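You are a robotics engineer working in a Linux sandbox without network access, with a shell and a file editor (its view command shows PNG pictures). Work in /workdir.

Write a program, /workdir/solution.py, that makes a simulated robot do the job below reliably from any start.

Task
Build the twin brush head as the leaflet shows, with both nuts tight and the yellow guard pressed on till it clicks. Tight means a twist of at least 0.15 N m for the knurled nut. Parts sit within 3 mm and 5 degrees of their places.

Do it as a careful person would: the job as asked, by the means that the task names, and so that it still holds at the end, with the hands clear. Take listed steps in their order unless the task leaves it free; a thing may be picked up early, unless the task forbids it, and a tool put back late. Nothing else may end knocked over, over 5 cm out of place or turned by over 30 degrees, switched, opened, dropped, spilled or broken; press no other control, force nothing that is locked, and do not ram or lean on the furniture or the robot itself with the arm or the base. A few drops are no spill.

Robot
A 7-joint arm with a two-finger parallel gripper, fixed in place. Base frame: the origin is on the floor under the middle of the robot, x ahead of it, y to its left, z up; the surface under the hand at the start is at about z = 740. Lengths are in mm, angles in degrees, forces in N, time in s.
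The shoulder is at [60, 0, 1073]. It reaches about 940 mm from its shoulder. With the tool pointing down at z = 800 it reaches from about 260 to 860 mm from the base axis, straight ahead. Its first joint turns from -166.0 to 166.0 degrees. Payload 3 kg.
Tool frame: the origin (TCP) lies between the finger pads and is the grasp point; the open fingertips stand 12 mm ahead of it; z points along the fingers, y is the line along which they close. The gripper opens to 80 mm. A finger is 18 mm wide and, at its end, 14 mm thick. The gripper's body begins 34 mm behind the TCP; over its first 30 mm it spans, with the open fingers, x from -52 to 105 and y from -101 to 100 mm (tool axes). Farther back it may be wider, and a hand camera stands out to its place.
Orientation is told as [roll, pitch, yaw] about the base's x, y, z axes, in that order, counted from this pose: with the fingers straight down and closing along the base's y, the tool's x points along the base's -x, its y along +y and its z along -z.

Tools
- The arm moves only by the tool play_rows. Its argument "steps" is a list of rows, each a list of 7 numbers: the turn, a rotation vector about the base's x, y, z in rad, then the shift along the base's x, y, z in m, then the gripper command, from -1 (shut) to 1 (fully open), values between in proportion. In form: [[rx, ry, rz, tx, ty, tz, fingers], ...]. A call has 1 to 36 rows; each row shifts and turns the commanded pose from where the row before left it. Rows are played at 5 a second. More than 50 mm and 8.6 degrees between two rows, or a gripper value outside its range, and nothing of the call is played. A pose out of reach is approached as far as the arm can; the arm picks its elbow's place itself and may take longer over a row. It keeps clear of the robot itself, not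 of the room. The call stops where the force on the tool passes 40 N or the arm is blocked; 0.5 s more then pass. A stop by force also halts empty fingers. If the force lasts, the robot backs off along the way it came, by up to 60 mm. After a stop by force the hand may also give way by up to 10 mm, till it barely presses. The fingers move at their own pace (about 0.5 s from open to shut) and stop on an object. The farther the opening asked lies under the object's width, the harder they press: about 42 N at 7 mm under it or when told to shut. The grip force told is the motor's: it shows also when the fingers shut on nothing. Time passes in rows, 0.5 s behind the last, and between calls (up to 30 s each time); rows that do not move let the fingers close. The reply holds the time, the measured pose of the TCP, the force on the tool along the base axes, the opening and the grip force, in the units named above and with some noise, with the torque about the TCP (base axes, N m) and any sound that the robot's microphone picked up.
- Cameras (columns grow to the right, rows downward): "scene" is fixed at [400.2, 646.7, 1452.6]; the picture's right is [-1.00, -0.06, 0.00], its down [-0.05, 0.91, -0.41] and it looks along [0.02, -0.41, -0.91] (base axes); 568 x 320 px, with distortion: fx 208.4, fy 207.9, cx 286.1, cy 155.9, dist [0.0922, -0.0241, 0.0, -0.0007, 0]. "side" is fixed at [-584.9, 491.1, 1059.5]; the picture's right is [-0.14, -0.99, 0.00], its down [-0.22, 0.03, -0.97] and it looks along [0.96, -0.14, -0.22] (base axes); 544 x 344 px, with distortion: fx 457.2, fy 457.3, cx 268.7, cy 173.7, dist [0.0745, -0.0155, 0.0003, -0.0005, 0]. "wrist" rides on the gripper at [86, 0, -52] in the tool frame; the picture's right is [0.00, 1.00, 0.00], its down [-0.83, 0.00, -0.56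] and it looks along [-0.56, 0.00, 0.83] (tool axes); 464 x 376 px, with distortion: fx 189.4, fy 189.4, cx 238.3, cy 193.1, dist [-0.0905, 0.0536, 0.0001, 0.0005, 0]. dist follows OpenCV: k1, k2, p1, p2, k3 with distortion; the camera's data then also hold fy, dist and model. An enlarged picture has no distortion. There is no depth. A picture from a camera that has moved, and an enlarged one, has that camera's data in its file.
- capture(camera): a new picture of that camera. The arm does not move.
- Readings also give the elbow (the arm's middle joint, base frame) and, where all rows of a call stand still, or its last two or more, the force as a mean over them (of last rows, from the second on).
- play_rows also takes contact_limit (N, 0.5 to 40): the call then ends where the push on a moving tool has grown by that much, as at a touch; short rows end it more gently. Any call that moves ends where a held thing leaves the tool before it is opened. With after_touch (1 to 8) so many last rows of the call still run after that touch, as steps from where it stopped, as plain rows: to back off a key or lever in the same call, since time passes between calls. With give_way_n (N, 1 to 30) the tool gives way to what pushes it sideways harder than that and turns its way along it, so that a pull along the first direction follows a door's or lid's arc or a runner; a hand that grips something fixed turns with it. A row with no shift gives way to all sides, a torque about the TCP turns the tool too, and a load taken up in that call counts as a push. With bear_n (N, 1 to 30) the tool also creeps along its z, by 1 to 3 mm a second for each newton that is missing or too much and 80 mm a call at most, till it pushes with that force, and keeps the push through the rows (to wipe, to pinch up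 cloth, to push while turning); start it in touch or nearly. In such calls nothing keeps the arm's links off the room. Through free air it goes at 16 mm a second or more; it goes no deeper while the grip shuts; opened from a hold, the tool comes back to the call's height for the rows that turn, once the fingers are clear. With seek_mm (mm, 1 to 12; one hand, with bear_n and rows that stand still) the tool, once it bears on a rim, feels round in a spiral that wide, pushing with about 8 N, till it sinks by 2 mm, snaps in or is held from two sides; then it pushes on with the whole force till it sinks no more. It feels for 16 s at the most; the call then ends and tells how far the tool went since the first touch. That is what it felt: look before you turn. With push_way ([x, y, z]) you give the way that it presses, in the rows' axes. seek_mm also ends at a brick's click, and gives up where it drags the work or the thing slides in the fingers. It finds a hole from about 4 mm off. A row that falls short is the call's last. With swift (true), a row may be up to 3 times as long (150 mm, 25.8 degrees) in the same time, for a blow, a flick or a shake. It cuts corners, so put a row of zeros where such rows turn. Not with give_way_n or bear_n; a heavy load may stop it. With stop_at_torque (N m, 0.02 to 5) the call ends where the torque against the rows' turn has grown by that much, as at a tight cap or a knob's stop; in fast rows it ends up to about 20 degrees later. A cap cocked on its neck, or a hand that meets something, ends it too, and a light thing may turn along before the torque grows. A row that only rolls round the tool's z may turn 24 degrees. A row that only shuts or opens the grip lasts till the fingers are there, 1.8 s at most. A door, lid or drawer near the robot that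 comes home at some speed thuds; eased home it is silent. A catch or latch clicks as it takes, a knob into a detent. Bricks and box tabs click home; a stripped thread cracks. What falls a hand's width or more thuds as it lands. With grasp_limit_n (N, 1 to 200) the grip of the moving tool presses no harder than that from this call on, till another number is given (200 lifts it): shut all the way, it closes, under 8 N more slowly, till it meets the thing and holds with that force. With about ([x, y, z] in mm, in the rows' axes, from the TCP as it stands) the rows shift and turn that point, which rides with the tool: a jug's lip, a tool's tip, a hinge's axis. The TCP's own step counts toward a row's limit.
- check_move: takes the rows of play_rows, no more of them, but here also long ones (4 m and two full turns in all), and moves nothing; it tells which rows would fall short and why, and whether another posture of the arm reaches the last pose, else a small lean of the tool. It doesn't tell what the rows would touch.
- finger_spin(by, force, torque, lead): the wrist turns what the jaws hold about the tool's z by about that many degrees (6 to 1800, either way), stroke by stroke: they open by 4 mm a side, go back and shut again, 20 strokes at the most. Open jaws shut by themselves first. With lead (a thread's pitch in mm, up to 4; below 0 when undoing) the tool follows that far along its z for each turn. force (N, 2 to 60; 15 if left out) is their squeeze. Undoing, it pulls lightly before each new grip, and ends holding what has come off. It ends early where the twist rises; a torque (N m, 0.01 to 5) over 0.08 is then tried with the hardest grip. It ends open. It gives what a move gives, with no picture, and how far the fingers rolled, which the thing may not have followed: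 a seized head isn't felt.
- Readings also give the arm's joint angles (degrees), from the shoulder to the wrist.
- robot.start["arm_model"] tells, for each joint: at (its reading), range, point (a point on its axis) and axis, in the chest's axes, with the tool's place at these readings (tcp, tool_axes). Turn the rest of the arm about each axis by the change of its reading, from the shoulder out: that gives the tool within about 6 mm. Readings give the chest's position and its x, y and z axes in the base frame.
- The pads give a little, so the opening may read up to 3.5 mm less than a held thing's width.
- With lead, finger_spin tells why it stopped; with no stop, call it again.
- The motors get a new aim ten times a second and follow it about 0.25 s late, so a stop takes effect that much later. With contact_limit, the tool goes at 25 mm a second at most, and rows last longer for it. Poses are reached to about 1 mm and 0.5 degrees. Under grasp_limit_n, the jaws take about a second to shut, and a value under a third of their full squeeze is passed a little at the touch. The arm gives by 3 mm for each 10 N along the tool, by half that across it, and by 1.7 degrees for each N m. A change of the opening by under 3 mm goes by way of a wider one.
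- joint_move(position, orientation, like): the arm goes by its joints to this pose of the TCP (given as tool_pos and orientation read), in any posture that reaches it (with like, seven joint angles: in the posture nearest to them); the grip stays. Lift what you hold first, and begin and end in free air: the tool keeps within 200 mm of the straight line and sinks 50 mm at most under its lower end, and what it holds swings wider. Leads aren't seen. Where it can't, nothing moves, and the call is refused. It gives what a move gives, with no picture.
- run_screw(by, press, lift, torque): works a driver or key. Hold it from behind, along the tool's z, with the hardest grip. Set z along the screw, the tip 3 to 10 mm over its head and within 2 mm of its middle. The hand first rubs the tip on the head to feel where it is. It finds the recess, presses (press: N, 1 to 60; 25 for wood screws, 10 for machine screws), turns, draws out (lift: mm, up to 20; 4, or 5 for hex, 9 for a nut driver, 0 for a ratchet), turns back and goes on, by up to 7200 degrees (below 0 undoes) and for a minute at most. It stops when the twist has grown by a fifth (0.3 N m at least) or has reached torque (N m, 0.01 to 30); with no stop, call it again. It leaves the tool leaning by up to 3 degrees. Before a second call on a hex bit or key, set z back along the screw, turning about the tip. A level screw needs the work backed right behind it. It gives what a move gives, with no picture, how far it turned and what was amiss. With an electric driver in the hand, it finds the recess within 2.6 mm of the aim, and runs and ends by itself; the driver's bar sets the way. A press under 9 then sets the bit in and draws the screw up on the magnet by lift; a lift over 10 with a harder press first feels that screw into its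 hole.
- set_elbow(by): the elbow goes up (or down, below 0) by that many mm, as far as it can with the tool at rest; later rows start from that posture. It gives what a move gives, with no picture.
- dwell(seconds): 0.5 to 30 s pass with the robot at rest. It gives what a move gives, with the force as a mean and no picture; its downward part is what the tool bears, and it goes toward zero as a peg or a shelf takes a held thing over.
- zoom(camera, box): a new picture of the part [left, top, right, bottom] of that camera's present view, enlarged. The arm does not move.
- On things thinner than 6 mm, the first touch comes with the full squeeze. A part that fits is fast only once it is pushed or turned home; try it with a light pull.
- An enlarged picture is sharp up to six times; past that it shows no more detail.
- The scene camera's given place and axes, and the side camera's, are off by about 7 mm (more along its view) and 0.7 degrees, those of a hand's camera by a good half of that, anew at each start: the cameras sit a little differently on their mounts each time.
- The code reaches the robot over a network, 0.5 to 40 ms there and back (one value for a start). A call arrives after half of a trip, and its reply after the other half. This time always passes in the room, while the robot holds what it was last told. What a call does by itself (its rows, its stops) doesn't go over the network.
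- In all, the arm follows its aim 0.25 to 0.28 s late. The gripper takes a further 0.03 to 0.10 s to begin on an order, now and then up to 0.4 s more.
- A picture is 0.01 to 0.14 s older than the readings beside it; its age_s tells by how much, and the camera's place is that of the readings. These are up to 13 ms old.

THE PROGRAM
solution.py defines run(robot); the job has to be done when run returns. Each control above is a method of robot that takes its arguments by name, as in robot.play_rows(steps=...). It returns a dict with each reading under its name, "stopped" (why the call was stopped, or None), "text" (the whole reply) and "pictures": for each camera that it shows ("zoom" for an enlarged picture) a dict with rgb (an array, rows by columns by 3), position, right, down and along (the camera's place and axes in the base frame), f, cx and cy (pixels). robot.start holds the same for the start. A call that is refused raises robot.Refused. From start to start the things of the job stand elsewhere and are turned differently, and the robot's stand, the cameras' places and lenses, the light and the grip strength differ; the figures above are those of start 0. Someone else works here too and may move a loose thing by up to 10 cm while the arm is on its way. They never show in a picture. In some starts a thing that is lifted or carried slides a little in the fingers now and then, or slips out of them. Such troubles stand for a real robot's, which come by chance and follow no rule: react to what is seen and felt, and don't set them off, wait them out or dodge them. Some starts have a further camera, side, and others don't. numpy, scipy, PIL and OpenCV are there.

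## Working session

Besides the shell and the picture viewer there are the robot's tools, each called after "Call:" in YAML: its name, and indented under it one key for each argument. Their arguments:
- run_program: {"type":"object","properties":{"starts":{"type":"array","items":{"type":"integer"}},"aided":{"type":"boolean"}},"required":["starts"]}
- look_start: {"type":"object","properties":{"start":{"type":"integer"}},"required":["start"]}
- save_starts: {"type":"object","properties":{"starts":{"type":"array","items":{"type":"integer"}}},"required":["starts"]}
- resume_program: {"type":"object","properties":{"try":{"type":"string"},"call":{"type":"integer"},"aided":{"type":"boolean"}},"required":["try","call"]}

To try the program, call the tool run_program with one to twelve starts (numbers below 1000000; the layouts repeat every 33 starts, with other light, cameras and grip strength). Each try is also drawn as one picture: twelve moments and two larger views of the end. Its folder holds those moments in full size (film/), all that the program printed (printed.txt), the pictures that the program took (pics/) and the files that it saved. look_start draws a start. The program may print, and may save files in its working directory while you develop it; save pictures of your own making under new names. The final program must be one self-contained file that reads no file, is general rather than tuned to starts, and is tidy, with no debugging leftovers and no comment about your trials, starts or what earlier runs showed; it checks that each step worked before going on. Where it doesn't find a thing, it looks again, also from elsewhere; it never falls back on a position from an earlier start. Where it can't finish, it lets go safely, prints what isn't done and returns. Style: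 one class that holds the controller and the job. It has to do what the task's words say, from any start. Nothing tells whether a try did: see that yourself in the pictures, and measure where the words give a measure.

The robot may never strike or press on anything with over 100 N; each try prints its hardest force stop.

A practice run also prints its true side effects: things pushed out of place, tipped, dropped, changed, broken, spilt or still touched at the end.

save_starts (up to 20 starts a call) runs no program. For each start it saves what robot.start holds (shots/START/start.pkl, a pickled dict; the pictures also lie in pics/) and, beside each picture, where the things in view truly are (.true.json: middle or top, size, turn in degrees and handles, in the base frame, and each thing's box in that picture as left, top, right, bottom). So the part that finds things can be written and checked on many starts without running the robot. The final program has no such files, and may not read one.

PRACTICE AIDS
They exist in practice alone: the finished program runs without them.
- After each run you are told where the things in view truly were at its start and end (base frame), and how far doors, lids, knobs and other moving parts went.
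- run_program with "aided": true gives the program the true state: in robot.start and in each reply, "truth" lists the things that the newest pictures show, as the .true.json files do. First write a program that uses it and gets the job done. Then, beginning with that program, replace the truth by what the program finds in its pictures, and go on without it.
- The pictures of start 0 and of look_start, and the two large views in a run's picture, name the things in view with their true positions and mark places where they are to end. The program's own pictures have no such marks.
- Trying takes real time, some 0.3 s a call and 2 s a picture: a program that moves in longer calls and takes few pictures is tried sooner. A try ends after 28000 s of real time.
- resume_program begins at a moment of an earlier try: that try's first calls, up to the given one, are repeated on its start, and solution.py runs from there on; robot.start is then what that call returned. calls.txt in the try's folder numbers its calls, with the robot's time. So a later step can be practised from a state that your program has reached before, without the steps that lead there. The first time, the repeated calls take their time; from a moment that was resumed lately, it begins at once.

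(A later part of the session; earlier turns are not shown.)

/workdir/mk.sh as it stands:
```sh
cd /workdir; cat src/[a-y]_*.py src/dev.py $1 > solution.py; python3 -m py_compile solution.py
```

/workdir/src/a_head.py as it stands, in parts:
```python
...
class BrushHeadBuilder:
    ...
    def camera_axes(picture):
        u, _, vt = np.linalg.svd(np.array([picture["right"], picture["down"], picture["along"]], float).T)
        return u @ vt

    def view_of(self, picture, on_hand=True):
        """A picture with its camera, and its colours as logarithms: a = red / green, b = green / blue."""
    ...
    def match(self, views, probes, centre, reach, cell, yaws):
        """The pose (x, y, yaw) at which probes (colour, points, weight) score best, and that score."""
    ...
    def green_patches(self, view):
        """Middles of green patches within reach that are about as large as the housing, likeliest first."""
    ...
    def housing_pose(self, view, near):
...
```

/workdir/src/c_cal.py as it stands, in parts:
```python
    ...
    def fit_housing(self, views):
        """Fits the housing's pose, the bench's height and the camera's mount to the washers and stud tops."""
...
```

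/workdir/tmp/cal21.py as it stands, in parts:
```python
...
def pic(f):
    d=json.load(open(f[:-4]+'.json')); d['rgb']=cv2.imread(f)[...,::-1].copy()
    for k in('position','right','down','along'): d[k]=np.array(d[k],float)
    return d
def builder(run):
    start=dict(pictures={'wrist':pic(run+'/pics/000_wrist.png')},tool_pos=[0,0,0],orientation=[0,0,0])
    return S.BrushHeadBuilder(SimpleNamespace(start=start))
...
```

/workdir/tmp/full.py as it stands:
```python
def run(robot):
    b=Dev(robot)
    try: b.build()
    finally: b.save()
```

View /workdir/tmp/v2.png

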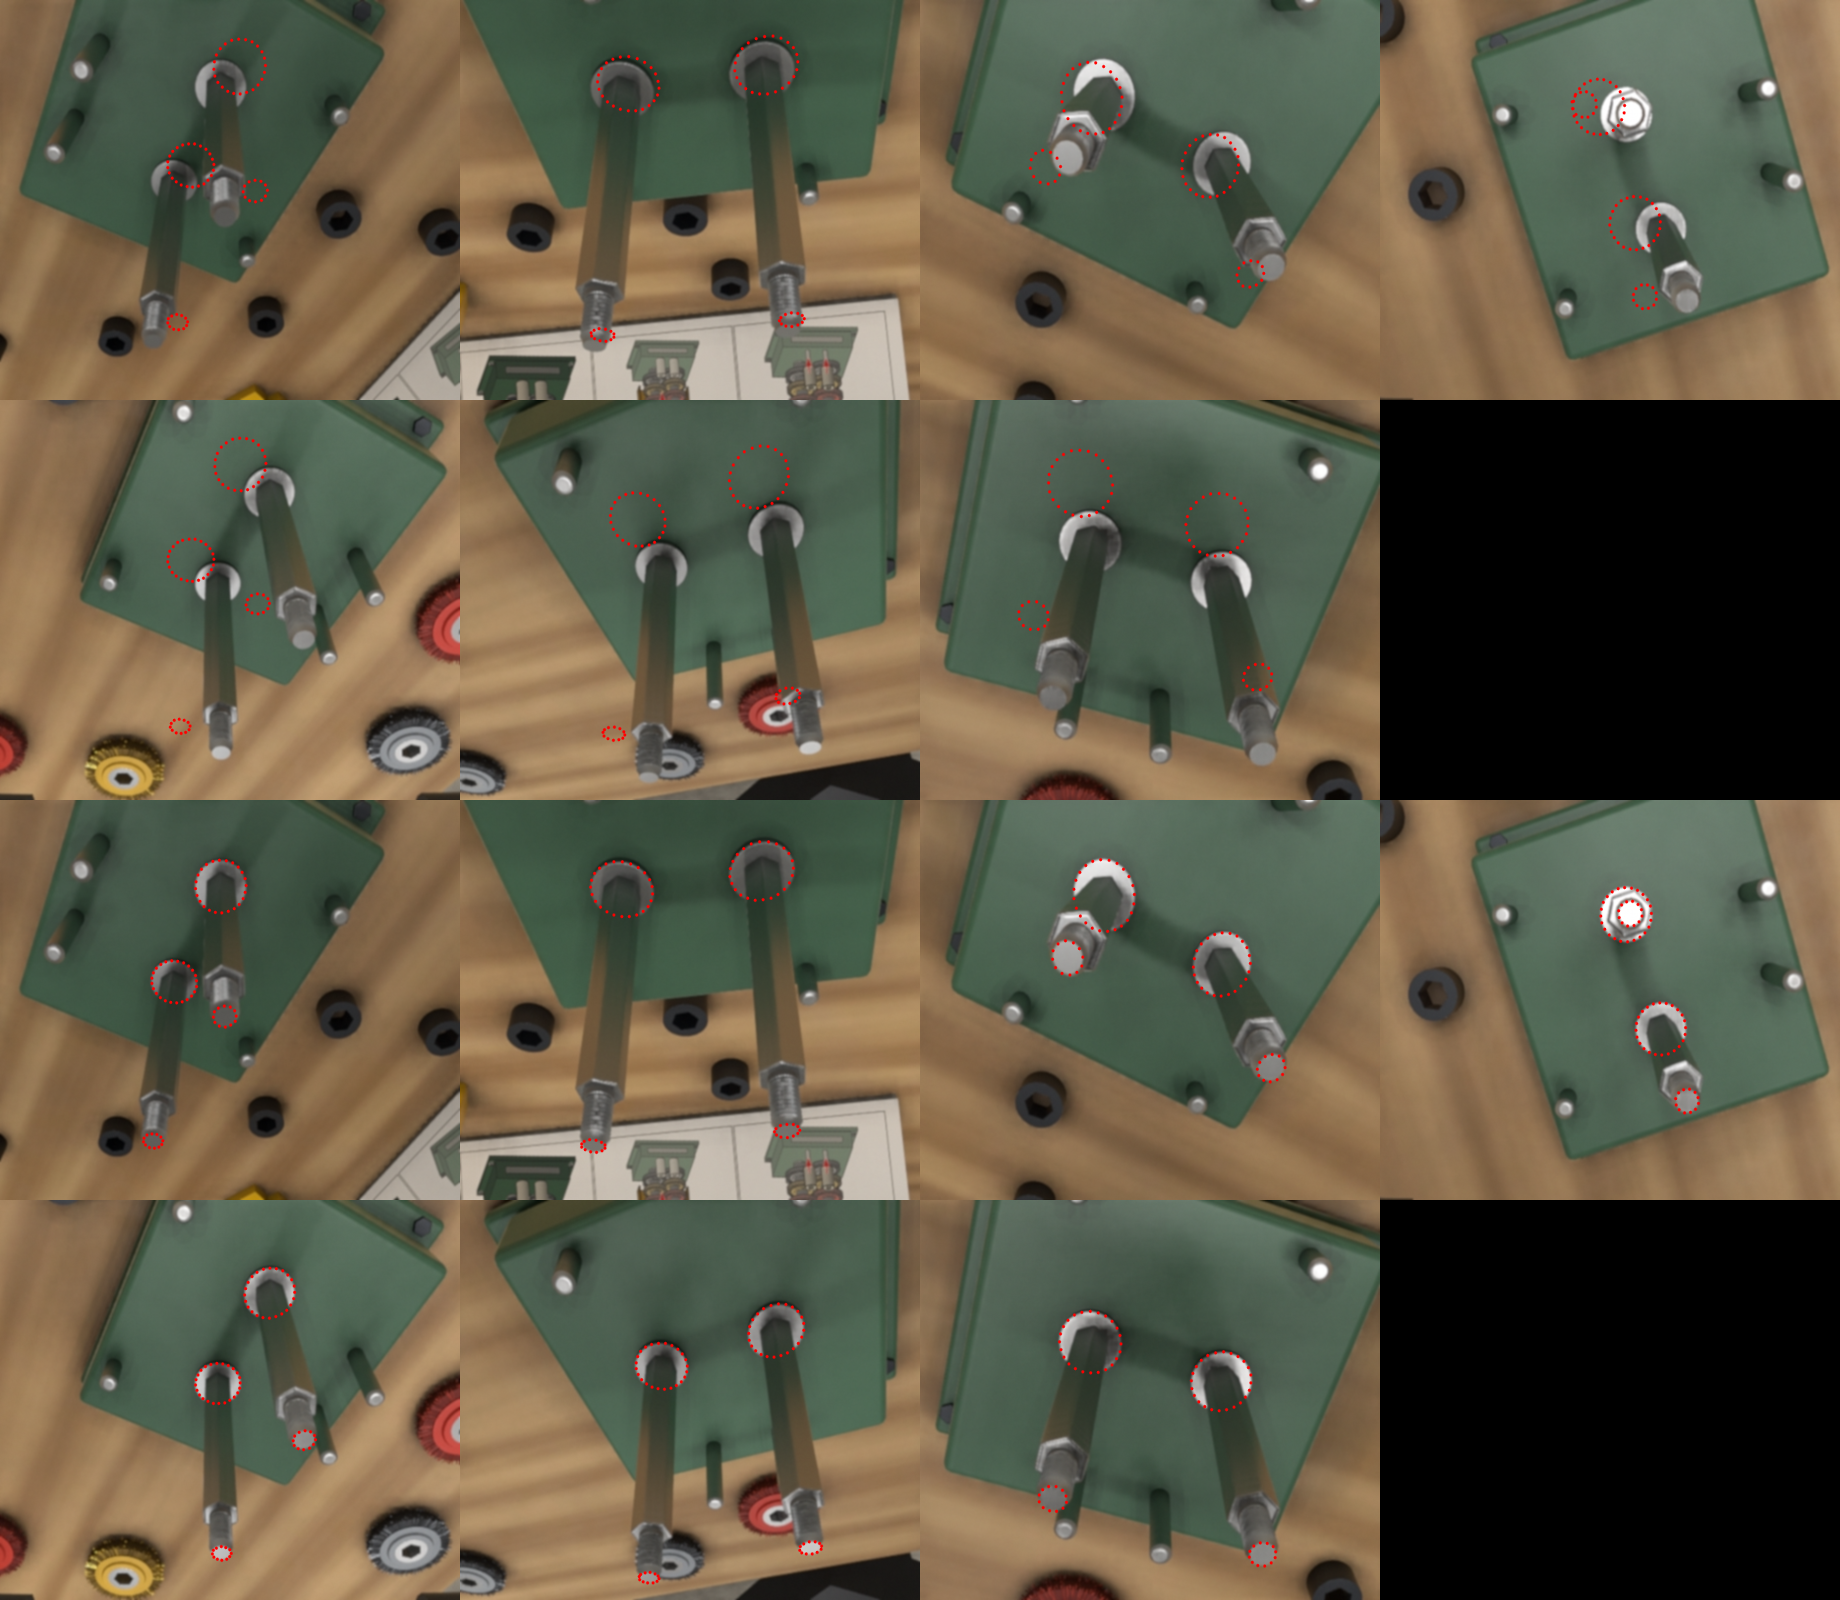

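```bash
cd /workdir; cat > tmp/calstress.py <<'EOF'
import sys; sys.path.insert(0,'tmp')
from cal21 import *
from scipy.spatial.transform import Rotation
import time,re
runs={}
for r in sorted(glob.glob('runs/0[12]*_start*')):
    n,s=re.match(r'runs/(\d+)_start(\d+)',r).groups()
    if int(n) in (18,20,23,25,28,29) : runs[int(s)]=r
part=int(sys.argv[1]); rng=np.random.default_rng(part)
for s,r in sorted(runs.items())[part::2]:
    fs=sorted(glob.glob(r+'/pics/*zoom.png'))[:8]
    P=[pic(f) for f in fs]; res=[]; ref=None
    for trial in range(5):
        b=builder(r)
        e=np.zeros(6) if trial==0 else rng.normal(size=6)*[5,5,5,.6,.6,.6]
        Q=[]
        for p in P:
            q=dict(p); A=b.camera_axes(p); q['position']=p['position']+A@e[:3]
            A=A@Rotation.from_rotvec(np.radians(e[3:])).as_matrix(); q['right'],q['down'],q['along']=A.T; Q.append(q)
        sc=b.view_of(pic(r+'/pics/000_scene.png'),False); near=b.green_patches(sc)[0]
        close=b.view_of(Q[0]); pose,score=b.housing_pose(close,near); b.kit,b.cast=pose,close.cast
        t=time.process_time(); q=b.fit_housing([b.view_of(p) for p in Q[1:]]); t=time.process_time()-t
        x=np.r_[b.kit,b.bench_z]
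        if ref is None: ref=x; res.append(f'{x} {b.mount_error} s{score:.1f} q{q:.2f} t{t:.1f} |')
        else: res.append(f's{score:.1f} q{q:.2f} d{np.abs(x-ref).max():.2f}')
    print(s,' '.join(res),flush=True)
EOF
export OMP_NUM_THREADS=1 OPENBLAS_NUM_THREADS=1; python3 tmp/calstress.py 0 > tmp/c0.txt & python3 tmp/calstress.py 1 > tmp/c1.txt; wait; cat tmp/c0.txt tmp/c1.txt | sort -n
```

```text
0 [346.83 509.06 315.31 740.24] [-1.98 -1.33  3.75  0.27  0.33 -0.43] s2.5 q0.70 t0.9 | s2.5 q0.70 d0.00 s2.3 q0.70 d0.00 s2.4 q0.70 d0.01 s2.5 q0.70 d0.00
1 [417.7  438.69 315.   740.3 ] [-0.42 -0.47 -4.81 -0.04  0.32 -0.11] s2.5 q0.72 t0.9 | s2.4 q0.72 d0.00 s2.5 q0.72 d0.00 s2.5 q0.72 d0.00 s2.5 q0.72 d0.00
2 [346.57 509.52 315.06 740.45] [ 0.33 -6.71  0.98  0.08  0.48 -0.3 ] s2.5 q0.76 t0.8 | s2.4 q0.76 d0.00 s2.5 q0.76 d0.00 s2.5 q0.76 d0.00 s2.5 q0.76 d0.00
3 [384.8  504.91   0.13 740.36] [ 2.64 -1.81  1.28 -0.23  0.12 -0.34] s2.5 q0.72 t0.9 | s2.5 q0.72 d0.00 s2.5 q0.72 d0.00 s2.5 q0.72 d0.00 s2.5 q0.72 d0.00
4 [504.97 314.62 270.12 740.94] [-2.64  0.52 -4.26 -0.2  -0.09  0.25] s2.5 q0.72 t0.9 | s2.5 q0.72 d0.00 s2.4 q0.72 d0.00 s2.2 q0.72 d0.00 s2.5 q0.72 d0.00
5 [604.85 115.29 270.02 740.45] [ 3.5  -2.62  1.31 -0.57  0.09  0.12] s2.5 q0.77 t0.9 | s2.5 q0.77 d0.00 s2.5 q0.77 d0.00 s2.5 q0.77 d0.00 s2.5 q0.77 d0.00
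6 [ 438.38 -346.68  225.17  740.35] [ 1.46 -0.32 -5.95 -0.22 -0.29 -0.09] s2.4 q0.72 t0.9 | s2.0 q0.72 d0.00 s2.3 q0.72 d0.00 s2.4 q0.72 d0.00 s2.3 q0.72 d0.00
7 [ 508.71 -346.48  225.09  740.04] [-1.29  1.8   3.75  0.42 -0.05  0.15] s2.5 q0.77 t0.9 | s2.5 q0.77 d0.00 s2.5 q0.77 d0.00 s2.5 q0.77 d0.00 s2.5 q0.77 d0.00
8 [346.67 580.36 315.19 740.45] [-0.12  0.74 -1.77  0.02 -0.16 -0.06] s2.5 q0.72 t1.1 | s2.5 q0.72 d0.00 s2.5 q0.72 d0.00 s2.5 q0.72 d0.00 s2.5 q0.72 d0.00
9 [416.95 368.15 315.08 740.5 ] [-1.37 -3.07 -4.9   0.07  0.22  0.36] s2.3 q0.74 t1.1 | s2.3 q0.74 d0.00 s2.3 q0.74 d0.00 s2.4 q0.74 d0.00 s2.4 q0.74 d0.00
10 [ 505.17 -185.77  270.12  740.86] [ 0.77  0.39  2.48 -0.18 -0.37 -0.15] s2.5 q0.73 t0.9 | s2.4 q0.73 d0.00 s2.4 q0.73 d0.00 s2.4 q0.73 d0.00 s2.5 q0.73 d0.00
11 [654.81 165.39 269.89 740.38] [ 1.85  2.36 -1.4  -0.33  0.1   0.24] s2.5 q0.73 t0.9 | s2.5 q0.73 d0.00 s2.5 q0.73 d0.00 s2.5 q0.73 d0.00 s2.5 q0.73 d0.00
12 [554.58 214.6  269.94 740.35] [-0.71  4.99 -3.09 -0.11  0.38  0.53] s2.5 q0.75 t0.8 | s2.5 q0.75 d0.00 s2.4 q0.75 d0.00 s2.4 q0.75 d0.00 s2.3 q0.75 d0.00
13 [417.17 579.97 314.94 740.17] [-0.01 -2.21  1.55 -0.05 -0.12  0.  ] s2.4 q0.73 t0.8 | s2.4 q0.73 d0.00 s2.4 q0.73 d0.00 s2.4 q0.73 d0.00 s2.4 q0.73 d0.00
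14 [310.73 544.73 314.96 740.4 ] [ 4.59 -0.39  5.65  0.14 -0.39 -0.  ] s2.5 q0.71 t0.9 | s2.5 q0.71 d0.00 s2.5 q0.71 d0.00 s2.5 q0.72 d0.00 s2.5 q0.71 d0.00
15 [417.19 438.88 314.92 740.23] [ 4.36  2.2   1.7  -0.47 -0.34  0.27] s2.4 q0.73 t0.8 | s2.4 q0.73 d0.00 s2.4 q0.73 d0.00 s2.4 q0.73 d0.00 s2.4 q0.73 d0.00
16 [ 614.87 -311.1   224.87  740.91] [-0.1   2.03  6.84 -0.02 -0.39 -0.08] s2.4 q0.78 t0.8 | s2.5 q0.78 d0.00 s2.3 q0.78 d0.00 s2.4 q0.78 d0.00 s2.3 q0.78 d0.00
17 [417.84 509.09 314.95 740.72] [ 1.26 -2.77 -4.78 -0.43  0.18  0.52] s2.4 q0.70 t0.8 | s2.4 q0.70 d0.00 s2.0 q0.70 d0.00 s2.4 q0.70 d0.00 s2.4 q0.70 d0.00
18 [488.03 438.73 315.01 740.31] [ 2.83 -1.15  2.56 -0.17  0.16 -0.04] s2.5 q0.73 t0.8 | s2.5 q0.73 d0.00 s2.5 q0.73 d0.00 s2.4 q0.73 d0.00 s2.4 q0.73 d0.00
19 [604.49 215.22 269.98 740.72] [ 1.04  2.04  0.76 -0.31  0.13 -0.06] s2.5 q0.74 t0.9 | s2.5 q0.74 d0.00 s2.4 q0.73 d0.00 s2.5 q0.74 d0.00 s2.4 q0.73 d0.00
20 [488.22 509.72 315.14 740.66] [2.28 1.83 3.26 0.12 0.06 0.58] s2.3 q0.77 t0.8 | s2.4 q0.77 d0.00 s2.3 q0.77 d0.00 s2.4 q0.77 d0.00 s2.3 q0.77 d0.00
21 [346.6  438.59 315.12 740.2 ] [-2.74 -6.44 -4.82  0.49  0.05  0.09] s2.4 q0.74 t0.9 | s2.3 q0.74 d0.00 s2.4 q0.74 d0.00 s2.4 q0.74 d0.00 s2.4 q0.74 d0.00
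22 [ 508.88 -347.28  225.04  740.53] [-1.09  1.93 -6.53 -0.41 -0.    0.06] s2.3 q0.76 t0.9 | s2.3 q0.76 d0.00 s2.3 q0.76 d0.00 s2.4 q0.76 d0.00 s2.3 q0.76 d0.00
23 [604.84 265.13 270.09 740.11] [-5.86  0.01  2.55  0.33 -0.15  0.33] s2.5 q0.75 t0.9 | s2.5 q0.75 d0.00 s2.4 q0.75 d0.00 s2.5 q0.75 d0.00 s2.5 q0.75 d0.00
24 [417.42 367.4  314.91 740.77] [ 3.25  2.49  5.55 -0.12 -0.71 -0.6 ] s2.4 q0.77 t0.8 | s2.3 q0.77 d0.00 s2.4 q0.77 d0.00 s2.3 q0.77 d0.00 s2.5 q0.77 d0.00
25 [346.86 438.68 314.99 740.6 ] [-2.07 -1.88 -0.56 -0.1  -0.1  -0.23] s2.5 q0.74 t0.8 | s2.5 q0.74 d0.00 s2.5 q0.74 d0.00 s2.5 q0.74 d0.00 s2.5 q0.74 d0.00
```

View /workdir/runs/029_start20/film.png

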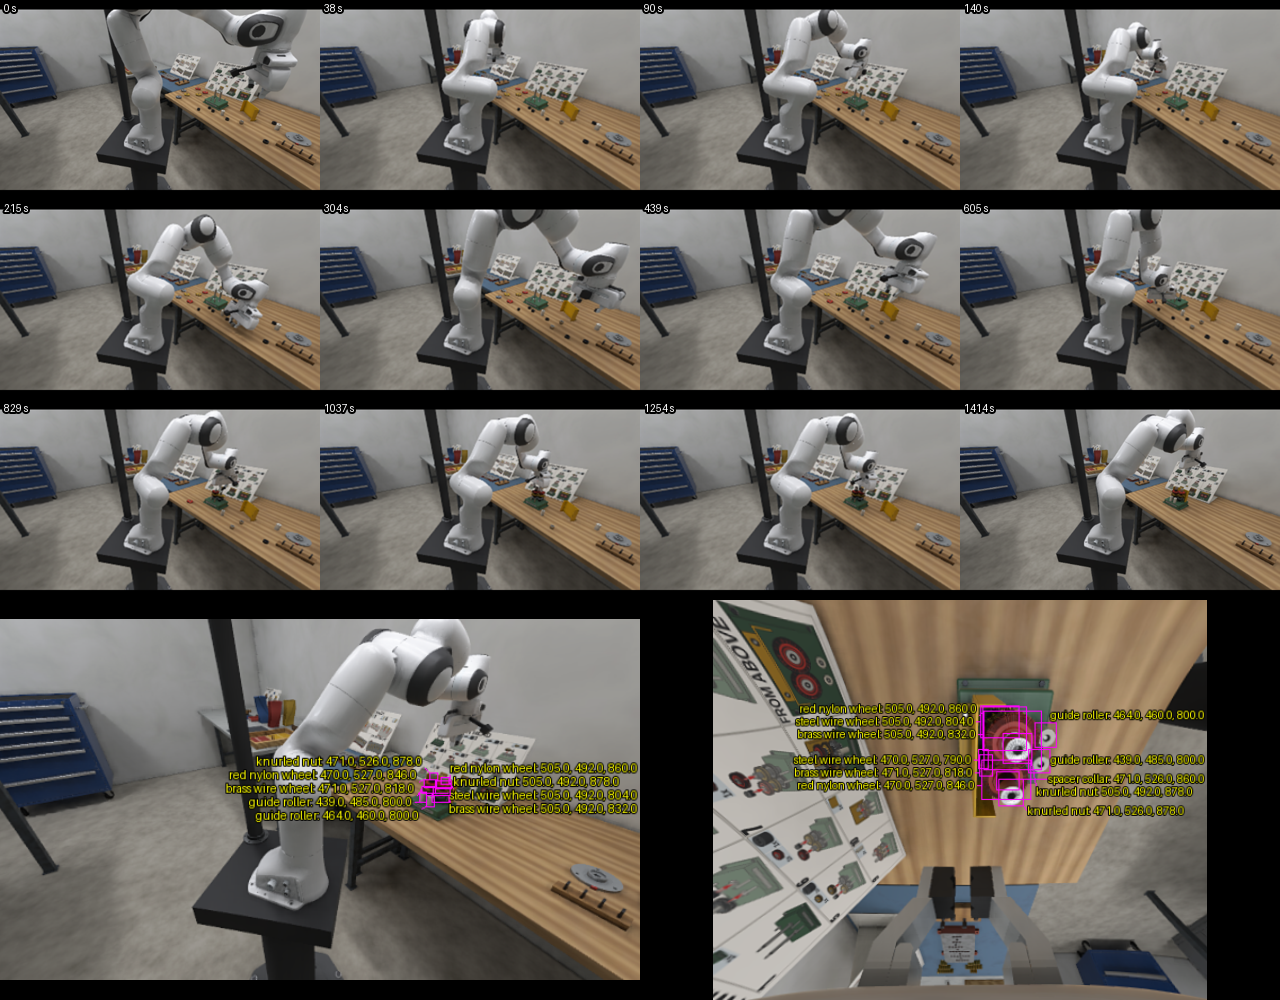

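```bash
cd /workdir; for s in 20 22 23 24 25; do echo "start $s: printed: $(wc -c < runs/029_start$s/printed.txt) bytes; zooms $(grep -c zoom runs/029_start$s/calls.txt); spins $(grep -c finger_spin runs/029_start$s/calls.txt)"; done; grep -v -E " (play_rows|zoom)$" runs/029_start20/calls.txt | cut -c1-200 | head -20
```

```text
start 20: printed: 0 bytes; zooms 160; spins 6
start 22: printed: 0 bytes; zooms 99; spins 6
start 23: printed: 0 bytes; zooms 116; spins 6
start 24: printed: 0 bytes; zooms 112; spins 6
start 25: printed: 0 bytes; zooms 91; spins 6
15 26.5 s joint_move
95 204.4 s joint_move
105 227.8 s joint_move
123 273.4 s joint_move
270 555.3 s joint_move
445 811.1 s joint_move
520 967.8 s finger_spin
527 1037.2 s finger_spin
534 1097.0 s finger_spin
560 1184.3 s finger_spin
567 1253.8 s finger_spin
574 1309.3 s finger_spin
```

```bash
cd /workdir; bash mk.sh tmp/full.py
```

```text
(no output)
```

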